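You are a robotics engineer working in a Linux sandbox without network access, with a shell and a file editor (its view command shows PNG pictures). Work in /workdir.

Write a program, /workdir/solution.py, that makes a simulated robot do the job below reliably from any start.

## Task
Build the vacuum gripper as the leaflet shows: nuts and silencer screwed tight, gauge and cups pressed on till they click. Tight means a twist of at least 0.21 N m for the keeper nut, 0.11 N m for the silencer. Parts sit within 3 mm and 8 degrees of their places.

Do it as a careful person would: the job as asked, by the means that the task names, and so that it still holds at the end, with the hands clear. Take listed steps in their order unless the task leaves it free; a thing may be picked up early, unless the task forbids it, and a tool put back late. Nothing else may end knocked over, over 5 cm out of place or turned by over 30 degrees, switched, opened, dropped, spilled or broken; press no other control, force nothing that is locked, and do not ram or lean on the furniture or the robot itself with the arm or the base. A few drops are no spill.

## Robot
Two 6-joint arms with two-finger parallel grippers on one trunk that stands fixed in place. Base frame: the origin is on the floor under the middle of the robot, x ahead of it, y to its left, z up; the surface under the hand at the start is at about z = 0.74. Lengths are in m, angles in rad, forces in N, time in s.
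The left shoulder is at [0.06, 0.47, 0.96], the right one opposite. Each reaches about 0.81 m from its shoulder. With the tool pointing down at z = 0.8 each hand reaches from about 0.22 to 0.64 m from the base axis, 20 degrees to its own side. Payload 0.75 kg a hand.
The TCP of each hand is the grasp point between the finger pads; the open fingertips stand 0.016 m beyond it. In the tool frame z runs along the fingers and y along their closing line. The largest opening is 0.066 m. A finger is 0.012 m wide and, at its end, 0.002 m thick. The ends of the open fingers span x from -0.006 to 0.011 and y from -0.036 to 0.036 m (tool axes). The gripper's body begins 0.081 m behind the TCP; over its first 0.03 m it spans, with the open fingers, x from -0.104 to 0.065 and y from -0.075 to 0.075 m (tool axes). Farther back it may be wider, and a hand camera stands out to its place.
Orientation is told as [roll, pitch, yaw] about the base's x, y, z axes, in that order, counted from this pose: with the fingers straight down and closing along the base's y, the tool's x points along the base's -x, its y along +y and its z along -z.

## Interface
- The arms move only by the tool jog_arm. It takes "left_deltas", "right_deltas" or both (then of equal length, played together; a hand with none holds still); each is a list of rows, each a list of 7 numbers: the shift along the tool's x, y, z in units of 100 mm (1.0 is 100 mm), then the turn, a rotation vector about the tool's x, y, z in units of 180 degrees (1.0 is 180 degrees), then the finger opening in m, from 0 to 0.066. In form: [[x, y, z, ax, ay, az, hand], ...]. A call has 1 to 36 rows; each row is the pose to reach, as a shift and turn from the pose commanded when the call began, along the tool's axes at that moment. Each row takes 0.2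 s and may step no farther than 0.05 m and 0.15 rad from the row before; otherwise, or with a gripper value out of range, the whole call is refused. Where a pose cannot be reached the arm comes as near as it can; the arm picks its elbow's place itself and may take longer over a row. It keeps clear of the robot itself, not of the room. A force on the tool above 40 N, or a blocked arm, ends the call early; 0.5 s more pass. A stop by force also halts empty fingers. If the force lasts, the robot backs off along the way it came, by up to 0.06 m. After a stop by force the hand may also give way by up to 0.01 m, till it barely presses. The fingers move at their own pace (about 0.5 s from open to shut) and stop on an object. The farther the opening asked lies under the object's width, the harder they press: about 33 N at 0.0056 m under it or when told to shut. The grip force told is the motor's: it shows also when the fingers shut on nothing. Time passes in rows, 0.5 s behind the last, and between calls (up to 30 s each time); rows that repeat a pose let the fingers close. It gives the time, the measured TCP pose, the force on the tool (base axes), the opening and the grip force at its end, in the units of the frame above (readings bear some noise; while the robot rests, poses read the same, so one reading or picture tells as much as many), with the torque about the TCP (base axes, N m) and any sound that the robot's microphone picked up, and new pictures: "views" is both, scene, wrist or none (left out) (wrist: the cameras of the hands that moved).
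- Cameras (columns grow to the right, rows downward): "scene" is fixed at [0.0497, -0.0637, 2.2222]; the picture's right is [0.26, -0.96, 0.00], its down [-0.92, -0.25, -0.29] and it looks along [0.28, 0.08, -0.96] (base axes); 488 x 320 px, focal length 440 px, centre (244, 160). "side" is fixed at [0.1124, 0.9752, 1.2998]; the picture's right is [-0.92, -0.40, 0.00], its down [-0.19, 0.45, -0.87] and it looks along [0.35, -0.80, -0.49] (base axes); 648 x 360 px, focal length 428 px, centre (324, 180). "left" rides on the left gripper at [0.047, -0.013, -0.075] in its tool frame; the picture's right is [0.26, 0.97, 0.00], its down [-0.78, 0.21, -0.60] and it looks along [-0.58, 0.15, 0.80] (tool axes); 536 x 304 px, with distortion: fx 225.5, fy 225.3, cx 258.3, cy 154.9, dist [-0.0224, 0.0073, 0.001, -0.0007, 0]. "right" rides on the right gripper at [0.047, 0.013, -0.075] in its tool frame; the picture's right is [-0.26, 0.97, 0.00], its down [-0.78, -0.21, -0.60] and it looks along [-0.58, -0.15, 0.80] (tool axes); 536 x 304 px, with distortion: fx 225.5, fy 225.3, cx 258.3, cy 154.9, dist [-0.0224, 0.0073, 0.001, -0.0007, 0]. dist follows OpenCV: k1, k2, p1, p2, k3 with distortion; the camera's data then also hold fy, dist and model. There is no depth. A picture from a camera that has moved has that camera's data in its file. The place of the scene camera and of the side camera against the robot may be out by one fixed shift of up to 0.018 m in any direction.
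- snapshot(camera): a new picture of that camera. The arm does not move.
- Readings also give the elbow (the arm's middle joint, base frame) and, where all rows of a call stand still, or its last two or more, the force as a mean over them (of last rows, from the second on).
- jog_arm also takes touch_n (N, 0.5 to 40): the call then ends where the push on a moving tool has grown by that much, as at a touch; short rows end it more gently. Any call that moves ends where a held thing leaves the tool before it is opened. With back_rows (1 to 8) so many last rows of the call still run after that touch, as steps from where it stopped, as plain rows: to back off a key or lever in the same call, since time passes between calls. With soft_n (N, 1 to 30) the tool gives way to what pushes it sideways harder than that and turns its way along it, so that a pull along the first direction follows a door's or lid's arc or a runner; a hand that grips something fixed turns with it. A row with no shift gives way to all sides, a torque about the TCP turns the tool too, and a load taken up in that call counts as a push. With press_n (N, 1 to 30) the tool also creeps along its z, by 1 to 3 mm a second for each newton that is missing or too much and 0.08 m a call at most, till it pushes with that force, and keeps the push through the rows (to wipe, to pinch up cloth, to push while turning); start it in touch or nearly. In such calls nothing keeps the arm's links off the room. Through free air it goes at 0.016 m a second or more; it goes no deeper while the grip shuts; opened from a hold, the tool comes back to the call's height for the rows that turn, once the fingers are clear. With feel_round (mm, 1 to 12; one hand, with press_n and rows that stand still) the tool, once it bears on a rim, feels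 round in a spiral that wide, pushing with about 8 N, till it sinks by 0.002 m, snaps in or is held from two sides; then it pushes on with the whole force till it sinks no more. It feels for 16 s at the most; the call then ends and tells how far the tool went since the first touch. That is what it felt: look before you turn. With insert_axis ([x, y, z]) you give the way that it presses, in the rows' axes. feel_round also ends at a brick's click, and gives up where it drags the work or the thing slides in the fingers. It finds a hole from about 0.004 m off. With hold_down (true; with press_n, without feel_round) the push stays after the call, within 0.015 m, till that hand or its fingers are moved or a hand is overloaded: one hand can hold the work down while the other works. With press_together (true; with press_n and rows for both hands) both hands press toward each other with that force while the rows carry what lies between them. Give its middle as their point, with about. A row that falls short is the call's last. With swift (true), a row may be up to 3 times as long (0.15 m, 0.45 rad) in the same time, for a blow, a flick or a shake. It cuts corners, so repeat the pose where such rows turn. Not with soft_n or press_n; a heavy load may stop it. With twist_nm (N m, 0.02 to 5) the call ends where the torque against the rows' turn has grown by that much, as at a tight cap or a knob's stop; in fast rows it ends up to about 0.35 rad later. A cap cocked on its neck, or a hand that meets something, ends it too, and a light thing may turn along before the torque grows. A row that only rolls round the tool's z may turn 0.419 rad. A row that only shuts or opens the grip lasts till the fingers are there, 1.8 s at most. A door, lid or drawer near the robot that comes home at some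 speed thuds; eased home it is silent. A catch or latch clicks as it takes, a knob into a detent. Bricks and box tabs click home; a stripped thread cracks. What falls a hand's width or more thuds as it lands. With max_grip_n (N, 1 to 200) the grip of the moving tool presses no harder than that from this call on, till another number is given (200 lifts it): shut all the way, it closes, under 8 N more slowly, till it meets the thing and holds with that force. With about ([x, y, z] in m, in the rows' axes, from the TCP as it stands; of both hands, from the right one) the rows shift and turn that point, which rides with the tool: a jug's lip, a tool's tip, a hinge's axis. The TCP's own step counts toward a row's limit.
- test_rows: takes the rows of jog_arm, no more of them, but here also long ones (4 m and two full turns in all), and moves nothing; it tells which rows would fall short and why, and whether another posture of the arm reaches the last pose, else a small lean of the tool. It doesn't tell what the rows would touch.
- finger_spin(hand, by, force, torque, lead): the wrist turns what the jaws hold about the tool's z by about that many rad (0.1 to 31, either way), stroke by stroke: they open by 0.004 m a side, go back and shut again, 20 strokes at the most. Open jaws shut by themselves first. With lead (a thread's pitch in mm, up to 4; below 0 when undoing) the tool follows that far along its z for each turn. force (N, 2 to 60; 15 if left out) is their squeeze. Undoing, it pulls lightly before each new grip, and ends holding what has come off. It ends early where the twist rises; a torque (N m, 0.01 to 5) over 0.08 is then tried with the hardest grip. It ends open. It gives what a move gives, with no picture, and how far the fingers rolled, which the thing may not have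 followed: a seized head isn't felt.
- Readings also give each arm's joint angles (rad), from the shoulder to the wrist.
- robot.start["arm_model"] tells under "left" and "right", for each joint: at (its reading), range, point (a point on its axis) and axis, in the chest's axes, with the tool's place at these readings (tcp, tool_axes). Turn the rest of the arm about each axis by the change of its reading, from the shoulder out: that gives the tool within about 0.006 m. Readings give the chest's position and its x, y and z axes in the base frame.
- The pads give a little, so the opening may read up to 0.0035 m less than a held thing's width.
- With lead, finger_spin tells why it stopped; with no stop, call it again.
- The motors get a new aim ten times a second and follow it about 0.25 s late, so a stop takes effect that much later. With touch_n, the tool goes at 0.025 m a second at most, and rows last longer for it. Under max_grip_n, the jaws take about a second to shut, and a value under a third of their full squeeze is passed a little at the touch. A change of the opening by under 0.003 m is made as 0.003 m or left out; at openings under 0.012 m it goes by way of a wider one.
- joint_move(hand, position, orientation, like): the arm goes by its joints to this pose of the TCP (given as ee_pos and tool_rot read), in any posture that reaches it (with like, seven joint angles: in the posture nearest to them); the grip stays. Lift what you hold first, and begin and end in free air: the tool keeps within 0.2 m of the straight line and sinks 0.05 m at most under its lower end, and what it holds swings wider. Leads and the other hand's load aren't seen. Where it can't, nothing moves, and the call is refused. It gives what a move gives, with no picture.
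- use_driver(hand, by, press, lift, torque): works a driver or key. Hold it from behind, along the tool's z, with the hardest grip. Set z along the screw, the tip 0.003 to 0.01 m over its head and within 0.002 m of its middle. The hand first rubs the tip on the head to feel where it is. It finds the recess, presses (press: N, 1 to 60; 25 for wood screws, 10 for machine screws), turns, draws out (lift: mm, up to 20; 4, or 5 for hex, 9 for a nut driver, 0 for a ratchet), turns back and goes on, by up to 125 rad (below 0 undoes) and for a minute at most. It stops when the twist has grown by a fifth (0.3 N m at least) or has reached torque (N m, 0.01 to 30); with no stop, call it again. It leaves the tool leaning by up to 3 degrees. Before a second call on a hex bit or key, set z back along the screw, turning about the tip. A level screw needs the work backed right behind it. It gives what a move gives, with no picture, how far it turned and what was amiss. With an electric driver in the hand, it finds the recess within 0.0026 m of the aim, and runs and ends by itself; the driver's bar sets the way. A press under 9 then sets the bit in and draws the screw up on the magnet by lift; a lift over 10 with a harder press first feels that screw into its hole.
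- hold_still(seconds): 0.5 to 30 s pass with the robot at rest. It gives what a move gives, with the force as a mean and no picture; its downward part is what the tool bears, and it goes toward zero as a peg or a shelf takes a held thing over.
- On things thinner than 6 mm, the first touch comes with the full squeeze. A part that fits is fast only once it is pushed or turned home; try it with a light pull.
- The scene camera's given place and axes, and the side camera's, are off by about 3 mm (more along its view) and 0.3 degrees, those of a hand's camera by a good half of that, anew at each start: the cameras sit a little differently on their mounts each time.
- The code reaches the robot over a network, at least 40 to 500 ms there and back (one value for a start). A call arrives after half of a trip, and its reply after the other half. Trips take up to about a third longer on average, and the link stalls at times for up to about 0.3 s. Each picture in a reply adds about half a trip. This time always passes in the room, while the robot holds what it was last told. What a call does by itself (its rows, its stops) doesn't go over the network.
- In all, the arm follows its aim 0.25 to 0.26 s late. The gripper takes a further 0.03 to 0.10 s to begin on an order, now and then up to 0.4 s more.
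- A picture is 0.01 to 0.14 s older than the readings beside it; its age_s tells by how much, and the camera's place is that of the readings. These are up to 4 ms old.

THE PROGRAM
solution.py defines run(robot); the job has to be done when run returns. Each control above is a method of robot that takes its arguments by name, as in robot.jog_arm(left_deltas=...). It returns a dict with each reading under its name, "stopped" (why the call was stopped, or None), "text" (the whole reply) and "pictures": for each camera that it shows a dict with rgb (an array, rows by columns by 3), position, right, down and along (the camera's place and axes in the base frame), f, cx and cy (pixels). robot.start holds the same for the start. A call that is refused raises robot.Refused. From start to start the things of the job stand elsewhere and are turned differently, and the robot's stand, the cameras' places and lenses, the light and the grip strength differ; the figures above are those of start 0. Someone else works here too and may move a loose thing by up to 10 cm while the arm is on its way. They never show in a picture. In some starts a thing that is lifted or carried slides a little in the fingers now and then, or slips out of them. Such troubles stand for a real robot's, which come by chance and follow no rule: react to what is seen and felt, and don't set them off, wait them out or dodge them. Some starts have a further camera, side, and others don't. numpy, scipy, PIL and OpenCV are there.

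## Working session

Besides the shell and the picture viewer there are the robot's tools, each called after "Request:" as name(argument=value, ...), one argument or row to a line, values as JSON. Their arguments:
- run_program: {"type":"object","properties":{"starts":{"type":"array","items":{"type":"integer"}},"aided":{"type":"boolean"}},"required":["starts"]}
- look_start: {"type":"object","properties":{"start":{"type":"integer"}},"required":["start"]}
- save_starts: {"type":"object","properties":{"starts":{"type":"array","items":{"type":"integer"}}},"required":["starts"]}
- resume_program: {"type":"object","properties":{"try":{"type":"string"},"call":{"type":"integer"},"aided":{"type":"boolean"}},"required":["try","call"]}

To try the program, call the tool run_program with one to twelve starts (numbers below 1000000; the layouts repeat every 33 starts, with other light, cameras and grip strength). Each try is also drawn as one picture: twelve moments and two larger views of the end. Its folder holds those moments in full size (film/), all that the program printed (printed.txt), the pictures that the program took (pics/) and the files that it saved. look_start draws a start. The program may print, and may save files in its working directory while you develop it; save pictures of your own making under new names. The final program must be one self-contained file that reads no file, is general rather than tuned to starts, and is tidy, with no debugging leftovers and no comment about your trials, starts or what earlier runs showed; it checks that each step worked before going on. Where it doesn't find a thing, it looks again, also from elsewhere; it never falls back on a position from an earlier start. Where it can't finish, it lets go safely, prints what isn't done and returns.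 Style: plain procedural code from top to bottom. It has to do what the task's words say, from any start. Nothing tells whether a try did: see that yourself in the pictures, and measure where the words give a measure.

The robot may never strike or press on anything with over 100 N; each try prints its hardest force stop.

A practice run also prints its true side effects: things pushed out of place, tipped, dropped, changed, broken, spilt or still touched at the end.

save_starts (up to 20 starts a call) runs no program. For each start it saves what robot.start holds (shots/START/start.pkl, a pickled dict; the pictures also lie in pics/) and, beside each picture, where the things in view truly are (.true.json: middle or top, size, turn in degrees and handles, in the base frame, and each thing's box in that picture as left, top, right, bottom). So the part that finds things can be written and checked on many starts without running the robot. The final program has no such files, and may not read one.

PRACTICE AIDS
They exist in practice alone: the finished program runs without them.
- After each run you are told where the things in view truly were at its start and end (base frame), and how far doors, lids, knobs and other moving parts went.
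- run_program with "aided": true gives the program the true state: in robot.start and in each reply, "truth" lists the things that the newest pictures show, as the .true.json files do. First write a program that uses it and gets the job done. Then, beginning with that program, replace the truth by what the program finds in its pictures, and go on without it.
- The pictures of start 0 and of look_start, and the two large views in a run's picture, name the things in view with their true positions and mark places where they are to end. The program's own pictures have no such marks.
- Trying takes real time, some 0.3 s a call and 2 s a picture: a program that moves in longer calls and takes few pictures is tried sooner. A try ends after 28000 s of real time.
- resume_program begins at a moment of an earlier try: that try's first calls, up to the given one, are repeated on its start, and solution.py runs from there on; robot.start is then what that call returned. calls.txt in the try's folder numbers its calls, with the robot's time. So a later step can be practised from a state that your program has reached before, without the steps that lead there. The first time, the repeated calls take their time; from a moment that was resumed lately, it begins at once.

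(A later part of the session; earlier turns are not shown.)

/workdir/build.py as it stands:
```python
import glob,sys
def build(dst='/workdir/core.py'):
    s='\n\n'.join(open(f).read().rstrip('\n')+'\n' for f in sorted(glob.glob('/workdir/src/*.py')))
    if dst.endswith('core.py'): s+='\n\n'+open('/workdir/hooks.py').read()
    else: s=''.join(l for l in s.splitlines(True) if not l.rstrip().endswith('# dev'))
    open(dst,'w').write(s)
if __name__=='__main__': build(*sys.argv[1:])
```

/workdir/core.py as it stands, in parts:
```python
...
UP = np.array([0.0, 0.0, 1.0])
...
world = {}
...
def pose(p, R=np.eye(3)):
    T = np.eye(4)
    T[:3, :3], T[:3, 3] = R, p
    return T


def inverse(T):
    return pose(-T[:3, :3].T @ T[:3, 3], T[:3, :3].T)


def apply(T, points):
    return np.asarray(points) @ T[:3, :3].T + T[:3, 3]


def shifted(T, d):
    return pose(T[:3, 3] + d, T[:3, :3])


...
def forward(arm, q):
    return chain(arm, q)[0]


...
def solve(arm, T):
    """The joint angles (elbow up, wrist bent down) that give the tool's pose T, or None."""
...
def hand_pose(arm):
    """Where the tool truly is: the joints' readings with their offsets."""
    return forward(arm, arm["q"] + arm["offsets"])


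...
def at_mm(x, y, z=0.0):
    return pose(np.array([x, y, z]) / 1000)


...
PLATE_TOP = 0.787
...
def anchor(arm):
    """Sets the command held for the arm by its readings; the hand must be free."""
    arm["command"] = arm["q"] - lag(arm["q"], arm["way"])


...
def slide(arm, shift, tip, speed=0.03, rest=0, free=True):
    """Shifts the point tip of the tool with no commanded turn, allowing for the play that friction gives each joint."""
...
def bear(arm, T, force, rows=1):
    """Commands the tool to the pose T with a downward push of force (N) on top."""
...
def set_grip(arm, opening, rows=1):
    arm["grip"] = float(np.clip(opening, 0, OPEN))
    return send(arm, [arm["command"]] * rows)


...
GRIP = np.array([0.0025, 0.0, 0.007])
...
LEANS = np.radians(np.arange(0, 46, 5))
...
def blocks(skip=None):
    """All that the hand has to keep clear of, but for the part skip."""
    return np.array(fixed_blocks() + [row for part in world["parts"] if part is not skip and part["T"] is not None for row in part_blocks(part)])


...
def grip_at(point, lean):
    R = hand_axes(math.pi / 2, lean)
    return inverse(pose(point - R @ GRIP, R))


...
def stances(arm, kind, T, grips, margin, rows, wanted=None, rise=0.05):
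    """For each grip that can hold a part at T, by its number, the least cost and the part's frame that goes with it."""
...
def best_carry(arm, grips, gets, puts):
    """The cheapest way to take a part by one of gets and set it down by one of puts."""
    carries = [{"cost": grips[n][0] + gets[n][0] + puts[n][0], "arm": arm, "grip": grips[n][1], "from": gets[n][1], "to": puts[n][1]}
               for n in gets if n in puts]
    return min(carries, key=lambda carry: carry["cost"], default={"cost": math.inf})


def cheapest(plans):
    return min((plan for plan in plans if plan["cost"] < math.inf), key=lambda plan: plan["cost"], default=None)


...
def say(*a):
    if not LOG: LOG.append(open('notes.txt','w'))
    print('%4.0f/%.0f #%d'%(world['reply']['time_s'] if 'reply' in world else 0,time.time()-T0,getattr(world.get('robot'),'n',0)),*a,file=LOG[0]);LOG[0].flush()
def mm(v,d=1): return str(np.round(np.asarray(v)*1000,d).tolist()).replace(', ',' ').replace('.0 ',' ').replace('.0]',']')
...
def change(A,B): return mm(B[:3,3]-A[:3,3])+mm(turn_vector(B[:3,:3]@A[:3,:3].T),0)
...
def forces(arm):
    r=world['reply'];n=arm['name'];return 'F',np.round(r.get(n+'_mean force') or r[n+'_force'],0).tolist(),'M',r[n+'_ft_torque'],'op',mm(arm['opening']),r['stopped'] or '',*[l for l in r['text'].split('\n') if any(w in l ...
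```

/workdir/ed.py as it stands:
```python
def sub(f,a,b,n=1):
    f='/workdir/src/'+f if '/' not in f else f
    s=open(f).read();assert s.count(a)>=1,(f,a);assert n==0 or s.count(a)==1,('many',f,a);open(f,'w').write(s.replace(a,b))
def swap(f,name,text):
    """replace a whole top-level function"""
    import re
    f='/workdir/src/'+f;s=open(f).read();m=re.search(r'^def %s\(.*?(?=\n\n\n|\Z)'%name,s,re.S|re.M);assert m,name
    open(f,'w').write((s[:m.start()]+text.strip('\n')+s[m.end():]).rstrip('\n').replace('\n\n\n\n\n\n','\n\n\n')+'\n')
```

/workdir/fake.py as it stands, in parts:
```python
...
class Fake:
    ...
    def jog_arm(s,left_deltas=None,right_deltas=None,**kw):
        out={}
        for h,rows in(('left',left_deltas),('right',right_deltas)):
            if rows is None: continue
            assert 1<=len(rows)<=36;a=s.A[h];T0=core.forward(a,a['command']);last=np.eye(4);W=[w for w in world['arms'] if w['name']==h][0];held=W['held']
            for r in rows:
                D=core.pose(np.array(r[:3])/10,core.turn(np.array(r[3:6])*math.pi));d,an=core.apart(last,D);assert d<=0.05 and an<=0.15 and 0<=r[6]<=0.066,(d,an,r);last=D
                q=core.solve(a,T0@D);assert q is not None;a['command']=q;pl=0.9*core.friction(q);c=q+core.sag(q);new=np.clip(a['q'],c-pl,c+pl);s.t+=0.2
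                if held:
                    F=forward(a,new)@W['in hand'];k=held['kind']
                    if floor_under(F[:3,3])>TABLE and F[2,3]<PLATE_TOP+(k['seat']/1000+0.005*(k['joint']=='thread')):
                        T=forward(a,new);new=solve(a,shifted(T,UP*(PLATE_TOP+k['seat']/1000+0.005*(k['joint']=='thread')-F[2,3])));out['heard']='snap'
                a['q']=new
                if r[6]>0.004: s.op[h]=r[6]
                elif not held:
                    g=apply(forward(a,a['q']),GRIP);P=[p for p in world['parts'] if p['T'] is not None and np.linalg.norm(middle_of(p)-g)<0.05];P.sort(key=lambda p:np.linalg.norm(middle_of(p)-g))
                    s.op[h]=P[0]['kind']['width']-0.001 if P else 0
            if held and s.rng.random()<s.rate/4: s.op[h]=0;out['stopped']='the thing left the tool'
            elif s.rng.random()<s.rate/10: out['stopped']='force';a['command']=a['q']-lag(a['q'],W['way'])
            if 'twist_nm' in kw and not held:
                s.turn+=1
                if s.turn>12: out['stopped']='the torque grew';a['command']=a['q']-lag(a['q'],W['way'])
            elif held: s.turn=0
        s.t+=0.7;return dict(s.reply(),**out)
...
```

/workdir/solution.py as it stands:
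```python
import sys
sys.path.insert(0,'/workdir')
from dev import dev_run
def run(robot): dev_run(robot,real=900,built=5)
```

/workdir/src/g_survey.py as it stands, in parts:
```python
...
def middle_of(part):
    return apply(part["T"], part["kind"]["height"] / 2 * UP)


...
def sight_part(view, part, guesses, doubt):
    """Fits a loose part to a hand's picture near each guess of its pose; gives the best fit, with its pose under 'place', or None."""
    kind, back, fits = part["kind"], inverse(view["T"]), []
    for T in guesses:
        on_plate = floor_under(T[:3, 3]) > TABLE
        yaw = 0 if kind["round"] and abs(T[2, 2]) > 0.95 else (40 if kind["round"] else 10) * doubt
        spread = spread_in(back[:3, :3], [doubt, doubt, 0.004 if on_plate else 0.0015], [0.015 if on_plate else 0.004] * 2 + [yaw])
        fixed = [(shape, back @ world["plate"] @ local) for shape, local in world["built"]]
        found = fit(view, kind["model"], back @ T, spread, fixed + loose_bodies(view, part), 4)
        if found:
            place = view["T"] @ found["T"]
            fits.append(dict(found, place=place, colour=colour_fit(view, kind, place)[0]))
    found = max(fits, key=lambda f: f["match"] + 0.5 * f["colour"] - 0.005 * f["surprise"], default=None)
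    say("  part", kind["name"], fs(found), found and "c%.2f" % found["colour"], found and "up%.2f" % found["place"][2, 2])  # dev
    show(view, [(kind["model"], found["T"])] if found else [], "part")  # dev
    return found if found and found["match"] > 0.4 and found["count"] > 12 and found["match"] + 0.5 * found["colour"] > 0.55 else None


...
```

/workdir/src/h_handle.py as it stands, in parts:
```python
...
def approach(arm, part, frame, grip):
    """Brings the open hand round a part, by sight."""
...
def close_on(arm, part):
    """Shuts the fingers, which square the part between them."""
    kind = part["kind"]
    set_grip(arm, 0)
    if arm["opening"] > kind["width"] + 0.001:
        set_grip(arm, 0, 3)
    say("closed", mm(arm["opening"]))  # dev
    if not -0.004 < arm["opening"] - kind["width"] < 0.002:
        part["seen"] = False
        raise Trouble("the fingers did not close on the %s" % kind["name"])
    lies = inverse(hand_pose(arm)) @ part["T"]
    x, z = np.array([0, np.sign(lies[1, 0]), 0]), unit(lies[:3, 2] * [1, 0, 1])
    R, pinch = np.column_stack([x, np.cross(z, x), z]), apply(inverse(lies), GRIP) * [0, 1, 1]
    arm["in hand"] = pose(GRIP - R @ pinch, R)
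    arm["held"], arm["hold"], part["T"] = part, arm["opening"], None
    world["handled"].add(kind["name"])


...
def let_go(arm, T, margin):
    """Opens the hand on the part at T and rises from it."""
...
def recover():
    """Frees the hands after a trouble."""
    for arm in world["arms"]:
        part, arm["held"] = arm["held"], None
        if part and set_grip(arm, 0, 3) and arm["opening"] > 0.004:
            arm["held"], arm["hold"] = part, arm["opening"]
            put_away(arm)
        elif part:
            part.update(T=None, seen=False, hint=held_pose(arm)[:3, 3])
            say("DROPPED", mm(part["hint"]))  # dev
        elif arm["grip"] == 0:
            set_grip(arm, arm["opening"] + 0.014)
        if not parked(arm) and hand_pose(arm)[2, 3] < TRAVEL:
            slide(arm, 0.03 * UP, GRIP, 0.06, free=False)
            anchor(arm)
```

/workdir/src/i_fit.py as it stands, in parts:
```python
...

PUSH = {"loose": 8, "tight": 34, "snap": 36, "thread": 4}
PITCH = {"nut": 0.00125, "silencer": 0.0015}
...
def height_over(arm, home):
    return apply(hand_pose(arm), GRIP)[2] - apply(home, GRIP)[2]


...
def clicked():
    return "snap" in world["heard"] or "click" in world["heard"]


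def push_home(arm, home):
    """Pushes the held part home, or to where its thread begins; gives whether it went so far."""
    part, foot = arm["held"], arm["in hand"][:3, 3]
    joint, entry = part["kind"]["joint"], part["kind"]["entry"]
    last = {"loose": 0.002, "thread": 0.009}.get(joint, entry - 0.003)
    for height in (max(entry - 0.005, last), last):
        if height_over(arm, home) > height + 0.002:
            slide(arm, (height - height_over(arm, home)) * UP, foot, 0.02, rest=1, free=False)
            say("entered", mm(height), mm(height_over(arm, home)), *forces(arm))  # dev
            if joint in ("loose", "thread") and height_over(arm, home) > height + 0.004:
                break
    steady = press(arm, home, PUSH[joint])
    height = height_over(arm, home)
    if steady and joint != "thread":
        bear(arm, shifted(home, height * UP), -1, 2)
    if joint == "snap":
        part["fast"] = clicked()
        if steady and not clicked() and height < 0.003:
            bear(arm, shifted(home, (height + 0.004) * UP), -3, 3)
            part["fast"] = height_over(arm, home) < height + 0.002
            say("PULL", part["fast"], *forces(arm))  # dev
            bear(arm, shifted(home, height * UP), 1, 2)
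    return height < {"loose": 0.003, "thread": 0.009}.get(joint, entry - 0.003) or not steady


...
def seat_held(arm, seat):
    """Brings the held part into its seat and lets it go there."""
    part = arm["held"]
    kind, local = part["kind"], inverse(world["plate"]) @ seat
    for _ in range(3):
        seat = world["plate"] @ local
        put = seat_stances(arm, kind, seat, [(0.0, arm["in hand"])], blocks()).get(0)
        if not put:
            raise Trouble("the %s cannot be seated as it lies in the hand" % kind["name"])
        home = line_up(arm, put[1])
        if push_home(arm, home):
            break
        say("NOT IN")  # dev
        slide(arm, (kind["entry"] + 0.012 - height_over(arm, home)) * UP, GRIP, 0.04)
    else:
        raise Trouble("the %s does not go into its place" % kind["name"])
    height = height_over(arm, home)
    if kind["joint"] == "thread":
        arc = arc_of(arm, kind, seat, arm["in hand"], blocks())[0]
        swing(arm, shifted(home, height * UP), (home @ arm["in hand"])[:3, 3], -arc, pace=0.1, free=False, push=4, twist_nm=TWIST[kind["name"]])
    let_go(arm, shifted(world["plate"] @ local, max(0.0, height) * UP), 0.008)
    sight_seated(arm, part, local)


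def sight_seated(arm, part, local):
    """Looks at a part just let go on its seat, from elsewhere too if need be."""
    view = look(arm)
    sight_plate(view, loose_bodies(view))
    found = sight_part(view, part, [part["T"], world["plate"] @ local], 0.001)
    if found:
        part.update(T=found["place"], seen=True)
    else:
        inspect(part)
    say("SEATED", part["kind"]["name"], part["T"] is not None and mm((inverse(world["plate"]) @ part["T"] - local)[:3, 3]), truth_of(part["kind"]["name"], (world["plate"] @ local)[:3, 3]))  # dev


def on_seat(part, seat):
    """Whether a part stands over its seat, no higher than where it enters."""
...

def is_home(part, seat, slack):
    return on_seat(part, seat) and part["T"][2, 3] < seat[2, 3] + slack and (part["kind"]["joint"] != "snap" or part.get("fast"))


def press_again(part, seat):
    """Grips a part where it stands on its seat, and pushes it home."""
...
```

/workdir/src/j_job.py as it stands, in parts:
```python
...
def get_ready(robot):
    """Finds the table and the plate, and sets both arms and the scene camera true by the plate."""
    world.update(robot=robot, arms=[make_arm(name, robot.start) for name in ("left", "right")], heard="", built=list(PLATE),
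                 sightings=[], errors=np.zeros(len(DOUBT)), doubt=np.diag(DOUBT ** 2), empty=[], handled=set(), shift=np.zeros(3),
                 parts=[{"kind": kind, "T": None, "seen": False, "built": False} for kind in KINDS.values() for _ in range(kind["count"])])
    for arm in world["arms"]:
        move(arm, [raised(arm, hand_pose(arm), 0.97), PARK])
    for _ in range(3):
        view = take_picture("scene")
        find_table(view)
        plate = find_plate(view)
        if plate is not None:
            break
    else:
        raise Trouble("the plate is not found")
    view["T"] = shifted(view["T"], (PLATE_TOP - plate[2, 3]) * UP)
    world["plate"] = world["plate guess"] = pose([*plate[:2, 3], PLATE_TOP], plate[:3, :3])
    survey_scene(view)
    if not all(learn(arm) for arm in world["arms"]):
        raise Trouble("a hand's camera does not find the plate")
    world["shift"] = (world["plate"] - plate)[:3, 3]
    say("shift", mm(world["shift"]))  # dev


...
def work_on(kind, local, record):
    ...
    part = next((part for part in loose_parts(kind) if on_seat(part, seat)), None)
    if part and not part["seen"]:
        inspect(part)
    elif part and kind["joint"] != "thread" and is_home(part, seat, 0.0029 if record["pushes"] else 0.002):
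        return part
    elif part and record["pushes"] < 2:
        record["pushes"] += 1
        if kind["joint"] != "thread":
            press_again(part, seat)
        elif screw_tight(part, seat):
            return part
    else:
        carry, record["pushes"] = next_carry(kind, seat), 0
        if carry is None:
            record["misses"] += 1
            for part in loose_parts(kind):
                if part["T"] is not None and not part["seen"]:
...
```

```bash
cd /workdir && python - <<'E'
from ed import *
sub('i_fit.py','PUSH = {"loose": 8, "tight": 34, "snap": 36, "thread": 4}','PUSH = {"loose": 8, "tight": 16, "snap": 24, "thread": 4}')
swap('i_fit.py','press','''
def press(arm, home, force, limit, depth):
    """Sinks along the upright line through the tool's pose home, pushing from force up to limit (N) where it is held up,
    till it is depth below home or clicks; then eases off."""
    trim, height, still, world["heard"] = np.zeros(3), height_over(arm, home), 0, ""
    for _ in range(40):
        off = (apply(hand_pose(arm), GRIP) - apply(home, GRIP)) * [1, 1, 0]
        trim = np.clip(trim - 0.5 * off, -0.003, 0.003)
        reply = bear(arm, shifted(home, (height - 0.0015) * UP + trim), force)
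        sunk, height = height - height_over(arm, home), height_over(arm, home)
        say("press %.1f h" % force, mm(height), "d", change(shifted(home, height * UP), hand_pose(arm)), *forces(arm))  # dev
        still = still + 1 if sunk < 0.0004 and force >= limit else 0
        if reply["stopped"] or height < -depth or still > 1 or clicked():
            break
        force = min(limit, force + float(np.clip(2.5 - 1000 * sunk, -1, 2.5)) + 0.1 * force * (sunk < 0.0004))
    if not reply["stopped"] and limit > 5:
        bear(arm, shifted(home, height * UP), -1, 2)
''')
swap('i_fit.py','push_home','''
def push_in(arm, home):
    """Pushes the held part as far home as the grip allows, or to where its thread begins; gives whether it went in."""
    part, foot = arm["held"], arm["in hand"][:3, 3]
    joint, entry = part["kind"]["joint"], part["kind"]["entry"]
    last = {"loose": 0.002, "thread": 0.009}.get(joint, entry - 0.003)
    for height in (max(entry - 0.005, last), last):
        if height_over(arm, home) > height + 0.002:
            slide(arm, (height - height_over(arm, home)) * UP, foot, 0.02, rest=1, free=False)
            say("entered", mm(height), mm(height_over(arm, home)), *forces(arm))  # dev
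            if joint in ("loose", "thread") and height_over(arm, home) > height + 0.004:
                break
    press(arm, home, 3.0, PUSH[joint], {"tight": -0.001, "loose": 0.0}.get(joint, 0.002))
    part["fast"] = clicked()
    return part["fast"] or height_over(arm, home) < last + 0.001 * (joint == "loose")


def push_top(arm, part, local):
    """From just above a part that stands in its seat, pushes it home with the shut fingertips on its top."""
    kind, seat = part["kind"], world["plate"] @ local
    tip = np.array([0.0025 - 0.006 * np.clip(hand_pose(arm)[2, 0] / 0.15, -1, 1), 0, 0.016])
    set_grip(arm, 0)
    slide(arm, apply(part["T"], (kind["height"] + 0.002) * UP) - apply(hand_pose(arm), tip), tip, rest=1)
    home = shifted(hand_pose(arm), apply(seat, kind["height"] * UP) - apply(hand_pose(arm), tip))
    press(arm, home, 6.0, 10 if kind["joint"] == "loose" else 31, 0.007)
    part["fast"] = clicked() or abs(height_over(arm, home)) < 0.0035
    say("TOP", mm(height_over(arm, home)), clicked())  # dev
    part["T"] = shifted(seat, max(0.0, height_over(arm, home)) * UP)
    anchor(arm)
    slide(arm, 0.015 * UP, GRIP, 0.06)
    set_grip(arm, kind["width"] + 0.02)
    sight_seated(arm, part, local)
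''')
sub('i_fit.py','if push_home(arm, home):','if push_in(arm, home):')
sub('i_fit.py','''    let_go(arm, shifted(world["plate"] @ local, max(0.0, height) * UP), 0.008)
    sight_seated(arm, part, local)
''','''    let_go(arm, shifted(world["plate"] @ local, max(0.0, height) * UP), 0.008)
    if sight_seated(arm, part, local) and kind["joint"] in ("tight", "snap") and on_seat(part, seat) and not part["fast"]:
        push_top(arm, part, local)
''')
sub('i_fit.py','''from elsewhere too if need be."""''','''from elsewhere too if need be; gives whether the hand is still above it."""''')
sub('i_fit.py','''(world["plate"] @ local)[:3, 3]))  # dev
''','''(world["plate"] @ local)[:3, 3]))  # dev
    return bool(found)
''')
swap('i_fit.py','is_home','''
def is_home(part, seat, slack):
    return on_seat(part, seat) and part["T"][2, 3] < seat[2, 3] + slack and (part["kind"]["joint"] == "loose" or part["fast"])
''')
swap('i_fit.py','press_again','''
def push_again(part, seat):
    """Comes back to a part that stands too high in its seat, and pushes on its top."""
    kind, local, rows = part["kind"], inverse(world["plate"]) @ seat, blocks(part)
    grips = [(lean ** 2, grip_at([0, 0, kind["height"] + 0.01], lean)) for lean in LEANS]
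    gets = [stances(arm, kind, seat, grips, -kind["width"], rows) for arm in world["arms"]]
    plan = cheapest(best_carry(arm, grips, get, get) for arm, get in zip(world["arms"], gets))
    if plan:
        approach(plan["arm"], part, pose(part["T"][:3, 3], plan["from"][:3, :3]), plan["grip"] @ at_mm(0, 0, -12))
        push_top(plan["arm"], part, local)
''')
sub('j_job.py','press_again(part, seat)','push_again(part, seat)')
sub('j_job.py','"seen": False, "built": False}','"seen": False, "fast": False, "built": False}')
sub('h_handle.py','''    arm["held"], arm["hold"], part["T"] = part, arm["opening"], None
''','''    arm["held"], arm["hold"] = part, arm["opening"]
    part.update(T=None, fast=False)
''')
sub('h_handle.py','[0.015 if on_plate else 0.004]','[0.015 if on_plate else 0.004]') if False else None
sub('g_survey.py','[0.015 if on_plate else 0.004]','[0.025 if on_plate else 0.004]')
sub('/workdir/fake.py',"                a['q']=new\n","""                elif r[6]==0 and not kw and s.op[h]==0:
                    T=forward(a,new);tip=apply(T,[0.006,0,0.016])
                    for p in world['parts']:
                        if p['T'] is not None and np.linalg.norm(p['T'][:2,3]-tip[:2])<0.008 and tip[2]<PLATE_TOP+p['kind']['seat']/1000+p['kind']['height']: new=solve(a,shifted(T,UP*(PLATE_TOP+p['kind']['seat']/1000+p['kind']['height']-tip[2])))
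                a['q']=new
""")
sub('/workdir/fake.py',"out['heard']='snap'","out['heard']='snap'*(k['joint']=='snap' and s.rng.random()<0.5)")
sub('/workdir/fake.py',"np.linalg.norm(middle_of(p)-g)<0.05]","np.linalg.norm(middle_of(p)-g)<0.05 and g[2]-0.004<apply(p['T'],p['kind']['corners'])[:,2].max()+0.002]")
E
python build.py; python fake.py 020 99; grep -A12 Traceback /tmp/sm/notes.txt | tail -8; grep -c TOP /tmp/sm/notes.txt;  python fake.py 020 101 0.06 2 | tail -1; grep -E "PLAN|TROUB|DROP|GONE" /tmp/sm/notes.txt | cut -c1-150 | tail -12
```

```text
Not fitted: cartridge, filter, filter, filter, filter, stem, stem, stem, stem, bar, bar, nut, nut, gauge, silencer, cup, cup, cup, cup.
built 0 sim 597 real 12 calls 569
23
built 1 sim 950 real 18 calls 882
 466/11 #407 TROUBLE the left arm met something
 495/11 #427 PLAN filter [40 70] left True 0.92 lean 20 from [529 76 773] to [529 76 773]
 557/12 #494 PLAN filter [40 70] left True 0.92 lean 20 from [529 76 773] to [529 76 773]
 620/13 #561 PLAN filter [40 70] left True 0.92 lean 20 from [529 76 773] to [529 76 773]
 670/13 #615 TROUBLE the filter is not as it was seen
 678/14 #618 PLAN filter [40 70] left True 0.66 lean 20 from [529 76 782] to [529 76 773]
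 745/14 #685 PLAN filter [40 70] left True 0.92 lean 20 from [529 76 773] to [529 76 773]
 807/15 #752 PLAN filter [40 70] left True 0.92 lean 20 from [529 76 773] to [529 76 773]
 817/15 #762 TROUBLE the filter slipped
 819/15 #763 DROPPED [529 75.9 805]
 826/16 #766 PLAN filter [40 70] left True 0.97 lean 20 from [282 285 740] to [529 76 773]
 898/17 #833 PLAN filter [40 70] left True 0.92 lean 20 from [529 76 773] to [529 76 773]
```

```bash
cd /workdir && python fake.py 020 99 >/dev/null; grep -m1 -B8 TOP /tmp/sm/notes.txt | cut -c1-150
```

```text
 106/8 #58 press 2.0 h 0.3 d [-0.5 0.6 0][8 7 -0] F [0, 0, 0] M [0, 0, 0] op 17.0 
 109/8 #62   part cartridge m0.80 n100 s1 c0.80 up1.00
 109/8 #62 SEATED cartridge [-0 -0 2.7] 
 112/8 #65 press 6.0 h -1.3 d [-3.6 4.1 0][21 18 -0] F [0, 0, 0] M [0, 0, 0] op 0 
 113/8 #66 press 5.0 h -1.3 d [-1.7 2 0][21 18 -0] F [0, 0, 0] M [0, 0, 0] op 0 
 114/8 #67 press 8.0 h -1.3 d [-2.9 3.4 0.1][34 29 -0] F [0, 0, 0] M [0, 0, 0] op 0 
 115/8 #68 press 11.3 h -1.3 d [-3 3.4 0.1][39 33 -0] F [0, 0, 0] M [0, 0, 0] op 0 
 116/8 #69 press 14.9 h -38.1 d [-8.2 9.4 0.1][63 54 -0] F [0, 0, 0] M [0, 0, 0] op 17.0 
 117/8 #70 TOP -35.9 False
```

```bash
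cd /workdir && python - <<'E'
from ed import *
sub('i_fit.py','''or still > 1 or clicked():''','''or still > 1 or clicked() or np.linalg.norm(off) > 0.004:''')
sub('/workdir/fake.py',"new=solve(a,shifted(T,UP*(PLATE_TOP+p['kind']['seat']/1000+p['kind']['height']-tip[2])))","T=forward(a,a['q']);new=solve(a,shifted(T,UP*(PLATE_TOP+p['kind']['seat']/1000+p['kind']['height']-apply(T,[0.006,0,0.016])[2])))")
E
python build.py; python fake.py 020 99; grep -A12 Traceback /tmp/sm/notes.txt | tail -8; grep -c TOP /tmp/sm/notes.txt;  python fake.py 020 101 0.06 2 | tail -1; grep -A12 Traceback /tmp/sm/notes.txt | tail -8; sed -i 's/real=900,built=5/real=6000/' solution.py
```

```text
Not fitted: cartridge, filter, filter, filter, filter, stem, stem, stem, stem, bar, bar, nut, nut, gauge, silencer, cup, cup, cup, cup.
built 0 sim 573 real 9 calls 546
23
built 0 sim 588 real 8 calls 505
```

```bash
cd /workdir && python fake.py 020 99 >/dev/null; grep -m1 -B6 -A3 TOP /tmp/sm/notes.txt | cut -c1-150
```

```text
 109/7 #62   part cartridge m0.80 n100 s1 c0.80 up1.00
 109/7 #62 SEATED cartridge [-0 -0 2.7] 
 112/7 #65 press 6.0 h -1.3 d [0 -0 0][-0 0 0] F [0, 0, 0] M [0, 0, 0] op 0 
 113/7 #66 press 5.0 h -1.3 d [0 -0 0][-0 -0 0] F [0, 0, 0] M [0, 0, 0] op 0 
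 114/7 #67 press 8.0 h -1.3 d [0 -0 0][0 0 0] F [0, 0, 0] M [0, 0, 0] op 0 
 115/7 #68 press 11.3 h -28.7 d [-7.3 8.4 0.1][41 36 0] F [0, 0, 0] M [0, 0, 0] op 17.0 
 116/7 #69 TOP -26.5 False
 118/7 #72   part cartridge m0.80 n100 s1 c0.80 up1.00
 118/7 #72 SEATED cartridge [-0 0 0] 
 132/8 #75   part cartridge m0.80 n100 s1 c0.80 up1.00
```

```bash
cd /workdir && python - <<'E'
from ed import *
sub('/workdir/fake.py',"np.linalg.norm(p['T'][:2,3]-tip[:2])<0.008","np.linalg.norm(p['T'][:2,3]-apply(forward(a,a['q']),[0.006,0,0.016])[:2])<0.008")
sub('/workdir/fake.py',"T=forward(a,new);new=solve(a,shifted(T,UP*(PLATE_TOP+k['seat']/1000+0.005*(k['joint']=='thread')-F[2,3])))","T=forward(a,new if 'twist_nm' in kw else a['q']);new=solve(a,shifted(T,UP*(PLATE_TOP+k['seat']/1000+0.005*(k['joint']=='thread')-(T@W['in hand'])[2,3])))")
E
python fake.py 020 99; grep -A12 Traceback /tmp/sm/notes.txt | tail -8; grep -c TOP /tmp/sm/notes.txt;  python fake.py 020 101 0.06 2 | tail -1; grep -A12 Traceback /tmp/sm/notes.txt | tail -8
```

```text
The vacuum gripper is built.
built 19 sim 1326 real 39 calls 784
10
built 19 sim 1314 real 29 calls 777
```

Request:
run_program(
  starts=[125,126,127,128,129,130],
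  aided=true,
)

```text
start 125: the program ran to its end; ended at 1546 s after 772 calls; force stops 0; side effects: none; picture: runs/023_start125/film.png
truly, at the start (base frame, m): bronze filter middle [0.695, 0.292, 0.755], turned -170.0 degrees; cup stem middle [0.414, 0.448, 0.765], turned -75.0 degrees; bronze filter middle [0.511, 0.283, 0.755], turned 46.0 degrees; cup stem middle [0.286, 0.128, 0.765], turned -59.0 degrees; bronze filter middle [0.513, 0.369, 0.755], turned -117.0 degrees; cup stem middle [0.428, 0.374, 0.765], turned 168.0 degrees; bronze filter middle [0.552, 0.553, 0.755], turned 101.0 degrees; cup stem middle [0.615, 0.129, 0.765], turned 121.0 degrees; keeper bar middle [0.413, -0.235, 0.745], turned -94.0 degrees; keeper bar middle [0.324, -0.261, 0.745], turned -85.0 degrees; ejector cartridge middle [0.359, 0.224, 0.756], turned 163.0 degrees; bellows cup middle [0.599, -0.243, 0.758], turned -63.0 degrees; bellows cup middle [0.723, -0.419, 0.758], turned -166.0 degrees; bellows cup middle [0.333, -0.007, 0.758], turned 2.0 degrees; bellows cup middle [0.602, -0.111, 0.758], turned 175.0 degrees; keeper nut middle [0.717, -0.244, 0.75], turned 155.0 degrees
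truly, at the end (base frame, m): bronze filter middle [0.445, -0.02, 0.787], turned -147.0 degrees; cup stem middle [0.445, 0.12, 0.811], turned -115.0 degrees; bronze filter middle [0.525, -0.02, 0.787], turned 152.0 degrees; cup stem middle [0.524, 0.12, 0.811], turned 1.0 degrees; bronze filter middle [0.445, 0.12, 0.787], turned -147.0 degrees; cup stem middle [0.525, -0.02, 0.811], turned 5.0 degrees; bronze filter middle [0.525, 0.12, 0.787], turned 55.0 degrees; cup stem middle [0.444, -0.02, 0.811], turned 133.0 degrees; keeper bar middle [0.444, 0.049, 0.795], turned 90.0 degrees; keeper bar middle [0.525, 0.049, 0.795], turned -90.0 degrees; ejector cartridge middle [0.485, -0.068, 0.792], turned 41.0 degrees; bellows cup middle [0.599, -0.243, 0.758], turned -63.0 degrees; bellows cup middle [0.723, -0.419, 0.758], turned -166.0 degrees; bellows cup middle [0.333, -0.007, 0.758], turned 2.0 degrees; bellows cup middle [0.602, -0.111, 0.758], turned 175.0 degrees; keeper nut middle [0.445, 0.05, 0.81], turned 164.0 degrees
Trying again: the nut is not as it was seen.
Trying again: no silencer is found that can be taken.
Trying again: no silencer is found that can be taken.
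Trying again: no silencer is found that can be taken.
Not fitted: silencer, cup, cup, cup, cup.
built 14 sim 1542 real 3892 calls 773

start 126: the program ran to its end; ended at 1557 s after 916 calls; force stops 1, the hardest at 41 N; side effects: none; picture: runs/023_start126/film.png
truly, at the start (base frame, m): bronze filter middle [0.648, 0.316, 0.755], turned -153.0 degrees; cup stem middle [0.389, 0.491, 0.765], turned -165.0 degrees; bronze filter middle [0.711, 0.53, 0.755], turned 81.0 degrees; cup stem middle [0.453, 0.419, 0.765], turned -68.0 degrees; bronze filter middle [0.311, 0.142, 0.755], turned -12.0 degrees; cup stem middle [0.362, 0.241, 0.765], turned -116.0 degrees; bronze filter middle [0.263, 0.282, 0.755], turned -36.0 degrees; cup stem middle [0.694, 0.354, 0.765], turned 62.0 degrees; keeper bar middle [0.345, 0.008, 0.745], turned -74.0 degrees; keeper bar middle [0.37, -0.385, 0.745], turned 8.0 degrees; ejector cartridge middle [0.612, 0.213, 0.756], turned 84.0 degrees; bellows cup middle [0.439, -0.199, 0.758], turned 90.0 degrees; bellows cup middle [0.494, -0.282, 0.758], turned -172.0 degrees; bellows cup middle [0.507, -0.383, 0.758], turned 167.0 degrees; bellows cup middle [0.655, -0.23, 0.758], turned 4.0 degrees; keeper nut middle [0.411, -0.138, 0.75], turned 79.0 degrees
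truly, at the end (base frame, m): bronze filter middle [0.445, 0.031, 0.787], turned 153.0 degrees; cup stem middle [0.446, 0.17, 0.811], turned 154.0 degrees; bronze filter middle [0.525, 0.031, 0.787], turned 33.0 degrees; cup stem middle [0.525, 0.17, 0.811], turned -94.0 degrees; bronze filter middle [0.525, 0.17, 0.787], turned 4.0 degrees; cup stem middle [0.445, 0.03, 0.811], turned -178.0 degrees; bronze filter middle [0.445, 0.171, 0.787], turned -51.0 degrees; cup stem middle [0.526, 0.03, 0.811], turned 49.0 degrees; keeper bar middle [0.525, 0.1, 0.795], turned -89.0 degrees; keeper bar middle [0.445, 0.1, 0.795], turned 90.0 degrees; ejector cartridge middle [0.485, -0.018, 0.788], turned 50.0 degrees; bellows cup middle [0.446, 0.17, 0.844], turned 140.0 degrees; bellows cup middle [0.525, 0.17, 0.844], turned -106.0 degrees; bellows cup middle [0.445, 0.03, 0.844], turned -102.0 degrees; bellows cup middle [0.526, 0.03, 0.844], turned 59.0 degrees; keeper nut middle [0.525, 0.101, 0.81], turned 114.0 degrees
The vacuum gripper is built.
built 19 sim 1557 real 4294 calls 917

start 127: the program ran to its end; ended at 413 s after 257 calls; force stops 0; side effects: none; picture: runs/023_start127/film.png
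truly, at the start (base frame, m): bronze filter middle [0.463, 0.495, 0.755], turned 80.0 degrees; cup stem middle [0.454, 0.356, 0.765], turned -49.0 degrees; bronze filter middle [0.648, 0.286, 0.755], turned -129.0 degrees; cup stem middle [0.313, 0.17, 0.765], turned 83.0 degrees; bronze filter middle [0.606, 0.161, 0.755], turned 28.0 degrees; cup stem middle [0.648, 0.371, 0.765], turned 63.0 degrees; bronze filter middle [0.329, 0.077, 0.755], turned -131.0 degrees; cup stem middle [0.5, 0.274, 0.765], turned -128.0 degrees; keeper bar middle [0.414, -0.303, 0.745], turned -77.0 degrees; keeper bar middle [0.303, -0.147, 0.745], turned -109.0 degrees; ejector cartridge middle [0.514, 0.348, 0.756], turned -49.0 degrees; bellows cup middle [0.642, -0.39, 0.758], turned -146.0 degrees; bellows cup middle [0.531, -0.276, 0.758], turned -156.0 degrees; bellows cup middle [0.537, -0.18, 0.758], turned -41.0 degrees; bellows cup middle [0.595, -0.077, 0.758], turned 126.0 degrees; keeper nut middle [0.495, -0.38, 0.75], turned -18.0 degrees
truly, at the end (base frame, m): bronze filter middle [0.445, 0.12, 0.787], turned 34.0 degrees; cup stem middle [0.454, 0.356, 0.765], turned -49.0 degrees; bronze filter middle [0.525, 0.12, 0.787], turned -168.0 degrees; cup stem middle [0.313, 0.17, 0.765], turned 83.0 degrees; bronze filter middle [0.525, -0.02, 0.787], turned 1.0 degrees; cup stem middle [0.648, 0.371, 0.765], turned 63.0 degrees; bronze filter middle [0.329, 0.077, 0.755], turned -131.0 degrees; cup stem middle [0.5, 0.274, 0.765], turned -128.0 degrees; keeper bar middle [0.414, -0.303, 0.745], turned -77.0 degrees; keeper bar middle [0.303, -0.147, 0.745], turned -109.0 degrees; ejector cartridge middle [0.485, -0.068, 0.788], turned 46.0 degrees; bellows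 cup middle [0.642, -0.39, 0.758], turned -146.0 degrees; bellows cup middle [0.531, -0.276, 0.758], turned -156.0 degrees; bellows cup middle [0.537, -0.18, 0.758], turned -41.0 degrees; bellows cup middle [0.583, -0.5, 0.758], turned 147.0 degrees; keeper nut middle [0.495, -0.38, 0.75], turned -18.0 degrees
Trying again: no filter is found that can be taken.
Trying again: no filter is found that can be taken.
Trying again: no filter is found that can be taken.
Trying again: no filter is found that can be taken.
Not fitted: filter, stem, stem, stem, stem, bar, bar, nut, nut, gauge, silencer, cup, cup, cup, cup.
built 4 sim 409 real 570 calls 258

start 128: the program ran to its end; ended at 1577 s after 889 calls; force stops 1, the hardest at 40 N; side effects: none; picture: runs/023_start128/film.png
truly, at the start (base frame, m): bronze filter middle [0.616, 0.178, 0.755], turned 159.0 degrees; cup stem middle [0.436, 0.484, 0.765], turned 122.0 degrees; bronze filter middle [0.599, 0.242, 0.755], turned -140.0 degrees; cup stem middle [0.321, 0.35, 0.765], turned -64.0 degrees; bronze filter middle [0.313, 0.096, 0.755], turned -160.0 degrees; cup stem middle [0.447, 0.354, 0.765], turned 157.0 degrees; bronze filter middle [0.284, 0.417, 0.755], turned -126.0 degrees; cup stem middle [0.413, 0.423, 0.765], turned 68.0 degrees; keeper bar middle [0.401, -0.199, 0.745], turned -94.0 degrees; keeper bar middle [0.288, -0.159, 0.745], turned -87.0 degrees; ejector cartridge middle [0.613, 0.285, 0.756], turned 131.0 degrees; bellows cup middle [0.691, -0.362, 0.758], turned 151.0 degrees; bellows cup middle [0.304, 0.0, 0.758], turned 109.0 degrees; bellows cup middle [0.643, -0.231, 0.758], turned 67.0 degrees; bellows cup middle [0.505, -0.39, 0.758], turned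 67.0 degrees; keeper nut middle [0.546, -0.279, 0.75], turned -166.0 degrees
truly, at the end (base frame, m): bronze filter middle [0.526, 0.031, 0.787], turned 145.0 degrees; cup stem middle [0.525, 0.031, 0.811], turned -172.0 degrees; bronze filter middle [0.445, 0.17, 0.787], turned -177.0 degrees; cup stem middle [0.446, 0.031, 0.811], turned 173.0 degrees; bronze filter middle [0.525, 0.171, 0.787], turned -137.0 degrees; cup stem middle [0.525, 0.171, 0.811], turned 141.0 degrees; bronze filter middle [0.445, 0.03, 0.787], turned 70.0 degrees; cup stem middle [0.445, 0.17, 0.811], turned 39.0 degrees; keeper bar middle [0.445, 0.101, 0.795], turned 91.0 degrees; keeper bar middle [0.525, 0.1, 0.795], turned -90.0 degrees; ejector cartridge middle [0.485, -0.017, 0.788], turned 121.0 degrees; bellows cup middle [0.525, 0.031, 0.844], turned 158.0 degrees; bellows cup middle [0.525, 0.171, 0.844], turned 140.0 degrees; bellows cup middle [0.446, 0.031, 0.844], turned 98.0 degrees; bellows cup middle [0.445, 0.17, 0.844], turned 141.0 degrees; keeper nut middle [0.445, 0.1, 0.81], turned -86.0 degrees
The vacuum gripper is built.
built 19 sim 1577 real 4177 calls 890

start 129: the program ran to its end; ended at 1587 s after 1022 calls; force stops 0; side effects: none; picture: runs/023_start129/film.png
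truly, at the start (base frame, m): bronze filter middle [0.469, 0.327, 0.755], turned -13.0 degrees; cup stem middle [0.621, 0.313, 0.765], turned -173.0 degrees; bronze filter middle [0.372, 0.429, 0.755], turned 98.0 degrees; cup stem middle [0.419, 0.357, 0.765], turned 79.0 degrees; bronze filter middle [0.39, 0.481, 0.755], turned 116.0 degrees; cup stem middle [0.476, 0.471, 0.765], turned -31.0 degrees; bronze filter middle [0.47, 0.412, 0.755], turned 48.0 degrees; cup stem middle [0.359, 0.04, 0.765], turned -159.0 degrees; keeper bar middle [0.341, -0.205, 0.745], turned 36.0 degrees; keeper bar middle [0.279, 0.019, 0.745], turned -93.0 degrees; ejector cartridge middle [0.632, 0.484, 0.756], turned 132.0 degrees; bellows cup middle [0.579, -0.116, 0.758], turned -6.0 degrees; bellows cup middle [0.653, -0.379, 0.758], turned 33.0 degrees; bellows cup middle [0.592, 0.04, 0.758], turned 14.0 degrees; bellows cup middle [0.65, -0.192, 0.758], turned -93.0 degrees; keeper nut middle [0.498, -0.283, 0.75], turned -134.0 degrees
truly, at the end (base frame, m): bronze filter middle [0.525, 0.17, 0.787], turned -26.0 degrees; cup stem middle [0.524, 0.03, 0.811], turned 138.0 degrees; bronze filter middle [0.444, 0.029, 0.787], turned 139.0 degrees; cup stem middle [0.445, 0.17, 0.811], turned 48.0 degrees; bronze filter middle [0.444, 0.17, 0.787], turned 43.0 degrees; cup stem middle [0.525, 0.169, 0.811], turned -65.0 degrees; bronze filter middle [0.524, 0.03, 0.787], turned -108.0 degrees; cup stem middle [0.445, 0.03, 0.811], turned -174.0 degrees; keeper bar middle [0.445, 0.099, 0.795], turned 90.0 degrees; keeper bar middle [0.524, 0.099, 0.795], turned -91.0 degrees; ejector cartridge middle [0.485, -0.018, 0.788], turned 102.0 degrees; bellows cup middle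 [0.445, 0.03, 0.844], turned -7.0 degrees; bellows cup middle [0.445, 0.17, 0.844], turned 109.0 degrees; bellows cup middle [0.525, 0.169, 0.844], turned -49.0 degrees; bellows cup middle [0.524, 0.03, 0.844], turned -100.0 degrees; keeper nut middle [0.444, 0.1, 0.81], turned -13.0 degrees
The vacuum gripper is built.
built 19 sim 1587 real 4340 calls 1023

start 130: the program ran to its end; ended at 1631 s after 953 calls; force stops 2, the hardest at 41 N; side effects: none; picture: runs/023_start130/film.png
truly, at the start (base frame, m): bronze filter middle [0.345, 0.361, 0.755], turned 117.0 degrees; cup stem middle [0.246, 0.355, 0.765], turned 174.0 degrees; bronze filter middle [0.457, 0.249, 0.755], turned -144.0 degrees; cup stem middle [0.553, 0.007, 0.765], turned 167.0 degrees; bronze filter middle [0.619, 0.393, 0.755], turned -86.0 degrees; cup stem middle [0.362, 0.415, 0.765], turned -164.0 degrees; bronze filter middle [0.381, 0.338, 0.755], turned 15.0 degrees; cup stem middle [0.337, 0.49, 0.765], turned -11.0 degrees; keeper bar middle [0.45, -0.43, 0.745], turned 95.0 degrees; keeper bar middle [0.249, -0.282, 0.745], turned -80.0 degrees; ejector cartridge middle [0.289, 0.059, 0.756], turned 80.0 degrees; bellows cup middle [0.594, -0.293, 0.758], turned -127.0 degrees; bellows cup middle [0.491, -0.273, 0.758], turned 169.0 degrees; bellows cup middle [0.339, -0.227, 0.758], turned -87.0 degrees; bellows cup middle [0.261, -0.044, 0.758], turned -90.0 degrees; keeper nut middle [0.604, -0.377, 0.75], turned -166.0 degrees
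truly, at the end (base frame, m): bronze filter middle [0.395, -0.019, 0.787], turned -8.0 degrees; cup stem middle [0.395, 0.12, 0.811], turned 133.0 degrees; bronze filter middle [0.395, 0.12, 0.787], turned -112.0 degrees; cup stem middle [0.395, -0.019, 0.811], turned 156.0 degrees; bronze filter middle [0.475, -0.02, 0.787], turned -99.0 degrees; cup stem middle [0.475, 0.12, 0.811], turned 127.0 degrees; bronze filter middle [0.475, 0.12, 0.787], turned -5.0 degrees; cup stem middle [0.475, -0.02, 0.811], turned 54.0 degrees; keeper bar middle [0.475, 0.05, 0.795], turned -90.0 degrees; keeper bar middle [0.395, 0.051, 0.795], turned -90.0 degrees; ejector cartridge middle [0.435, -0.068, 0.79], turned 61.0 degrees; bellows cup middle [0.475, -0.02, 0.844], turned -99.0 degrees; bellows cup middle [0.395, 0.12, 0.844], turned -46.0 degrees; bellows cup middle [0.395, -0.019, 0.844], turned -94.0 degrees; bellows cup middle [0.475, 0.12, 0.844], turned -42.0 degrees; keeper nut middle [0.475, 0.05, 0.81], turned 130.0 degrees
Trying again: the bar has moved.
Trying again: the bar has moved.
Trying again: the bar is not as it was seen.
Trying again: the fingers did not close on the bar.
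Trying again: the bar has moved.
The vacuum gripper is built.
built 19 sim 1631 real 4353 calls 954
```

```bash
cd /workdir; ls runs/023_start126 | grep -v jpg; for s in 125 126 127 128 129 130; do echo == $s; grep -E "TOP|SEATED cart" runs/023_start$s/notes.txt | awk '/TOP/{printf "%s%s ", $4, ($5=="True"?"c":"")} /SEATED/{printf "(%s %s) ", $7, $12}'; echo; grep -E "TROUBLE|STOP|NOT IN|GONE|MOVED|DROP|SCREW|SLID" runs/023_start$s/notes.txt | grep -v "torque grew" | cut -c1-125; done
```

```text
calls.txt
film
film.png
log.pkl
notes.txt
pics
printed.txt
solution.py
== 125
(6.8] 781.0) 3.1 (1.9] 776.0) -0.5 0.4 -0.9 0.0 stopped stopped stopped stopped stopped stopped 
 892/1440 #533 GONE nut [282 -122 749]
 892/1440 #533 TROUBLE the nut is not as it was seen
 975/1693 #575 SCREW left arc 2.09 lean 25
1278/3021 #684 SCREW left arc 3.80 lean 0
1532/3871 #769 TROUBLE no silencer is found that can be taken
1542/3885 #772 TROUBLE no silencer is found that can be taken
1542/3892 #773 TROUBLE no silencer is found that can be taken
== 126
(-0.3] 773.0) -2.1 (-1.7] 772.0) 0.1 0.7 stopped -0.5 0.5 stopped stopped stopped stopped stopped stopped 
 294/418 #236 STOP stopped in row 1 (left hand): the force on the tool passed its limit at 41 N (the readings are from after 
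 676/1184 #510 SCREW left arc 2.79 lean 20
 892/2097 #589 SCREW left arc 3.80 lean 0
1155/3040 #693 SCREW left arc 1.40 lean 25
== 127
(0.2] 774.0) -1.5 (-1.9] 772.0) -0.6 -0.5 -0.3 
 320/421 #199 GONE filter [857 259 755]
 320/421 #199 GONE filter [863 -106 755]
 320/421 #199 TROUBLE no filter is found that can be taken
 400/549 #254 GONE filter [861 -66 755]
 400/549 #254 TROUBLE no filter is found that can be taken
 409/564 #257 GONE filter [856 258 755]
 409/564 #257 TROUBLE no filter is found that can be taken
 409/570 #258 GONE filter [864 -103 755]
 409/570 #258 TROUBLE no filter is found that can be taken
== 128
(-0.1] 774.0) -0.2 (-1.9] 772.0) 1.2 0.4 2.0 0.8 stopped stopped stopped stopped stopped stopped stopped 
 727/1163 #517 STOP stopped in row 1 (left hand): the force on the tool passed its limit at 40 N (the readings are from after
 736/1231 #521 SCREW left arc 2.79 lean 15
 952/2148 #601 SCREW left arc 3.80 lean 0
1212/3042 #706 SCREW right arc 2.09 lean 25
== 129
(-0.4] 773.0) -2.6 (-1.8] 772.0) 0.1 1.3 -0.3 2.5 stopped stopped stopped stopped stopped stopped 
 727/1316 #595 SCREW left arc 2.79 lean 30
 939/2244 #678 SCREW left arc 3.80 lean 0
1214/3216 #796 SCREW right arc 2.09 lean 25
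== 130
(-0.3] 774.0) -1.4 (-1] 773.0) stopped -0.1 stopped 0.5 0.6 -0.5 stopped stopped stopped stopped stopped stopped 
  60/51 #24 PLATE MOVED [-4.8 -4.3 0][-0 -0 1]
 157/164 #99 PLATE MOVED [4.9 4.5 0][0 -0 -1]
 198/231 #140 STOP stopped in row 1 (left hand): the force on the tool passed its limit at 41 N (the readings are from after 
 252/329 #188 STOP stopped in row 1 (left hand): the force on the tool passed its limit at 40 N (the readings are from after 
 547/843 #424 TROUBLE the bar has moved
 581/892 #442   held m0.38 n75 s2 | m0.74 n145 s2 | SLID [0.8 -0.6 3][-1 35 0]
 623/1074 #479 TROUBLE the bar has moved
 642/1094 #484 GONE bar [239 -265 744]
 642/1094 #484 TROUBLE the bar is not as it was seen
 677/1137 #503 TROUBLE the fingers did not close on the bar
 701/1159 #513 TROUBLE the bar has moved
 744/1261 #535 NOT IN
 804/1437 #578   held m0.34 n44 s2 | m0.73 n111 s19 | SLID [1.3 -3.4 -1.1][-1 26 1]
 828/1555 #594 SCREW left arc 2.79 lean 10
1037/2416 #661   held m0.31 n34 s2 | m0.71 n95 s14 | SLID [-0.1 -3 -1.1][0 15 -0]
1064/2557 #679 SCREW left arc 3.80 lean 0
1336/3480 #788 SCREW right arc 3.80 lean 0
```

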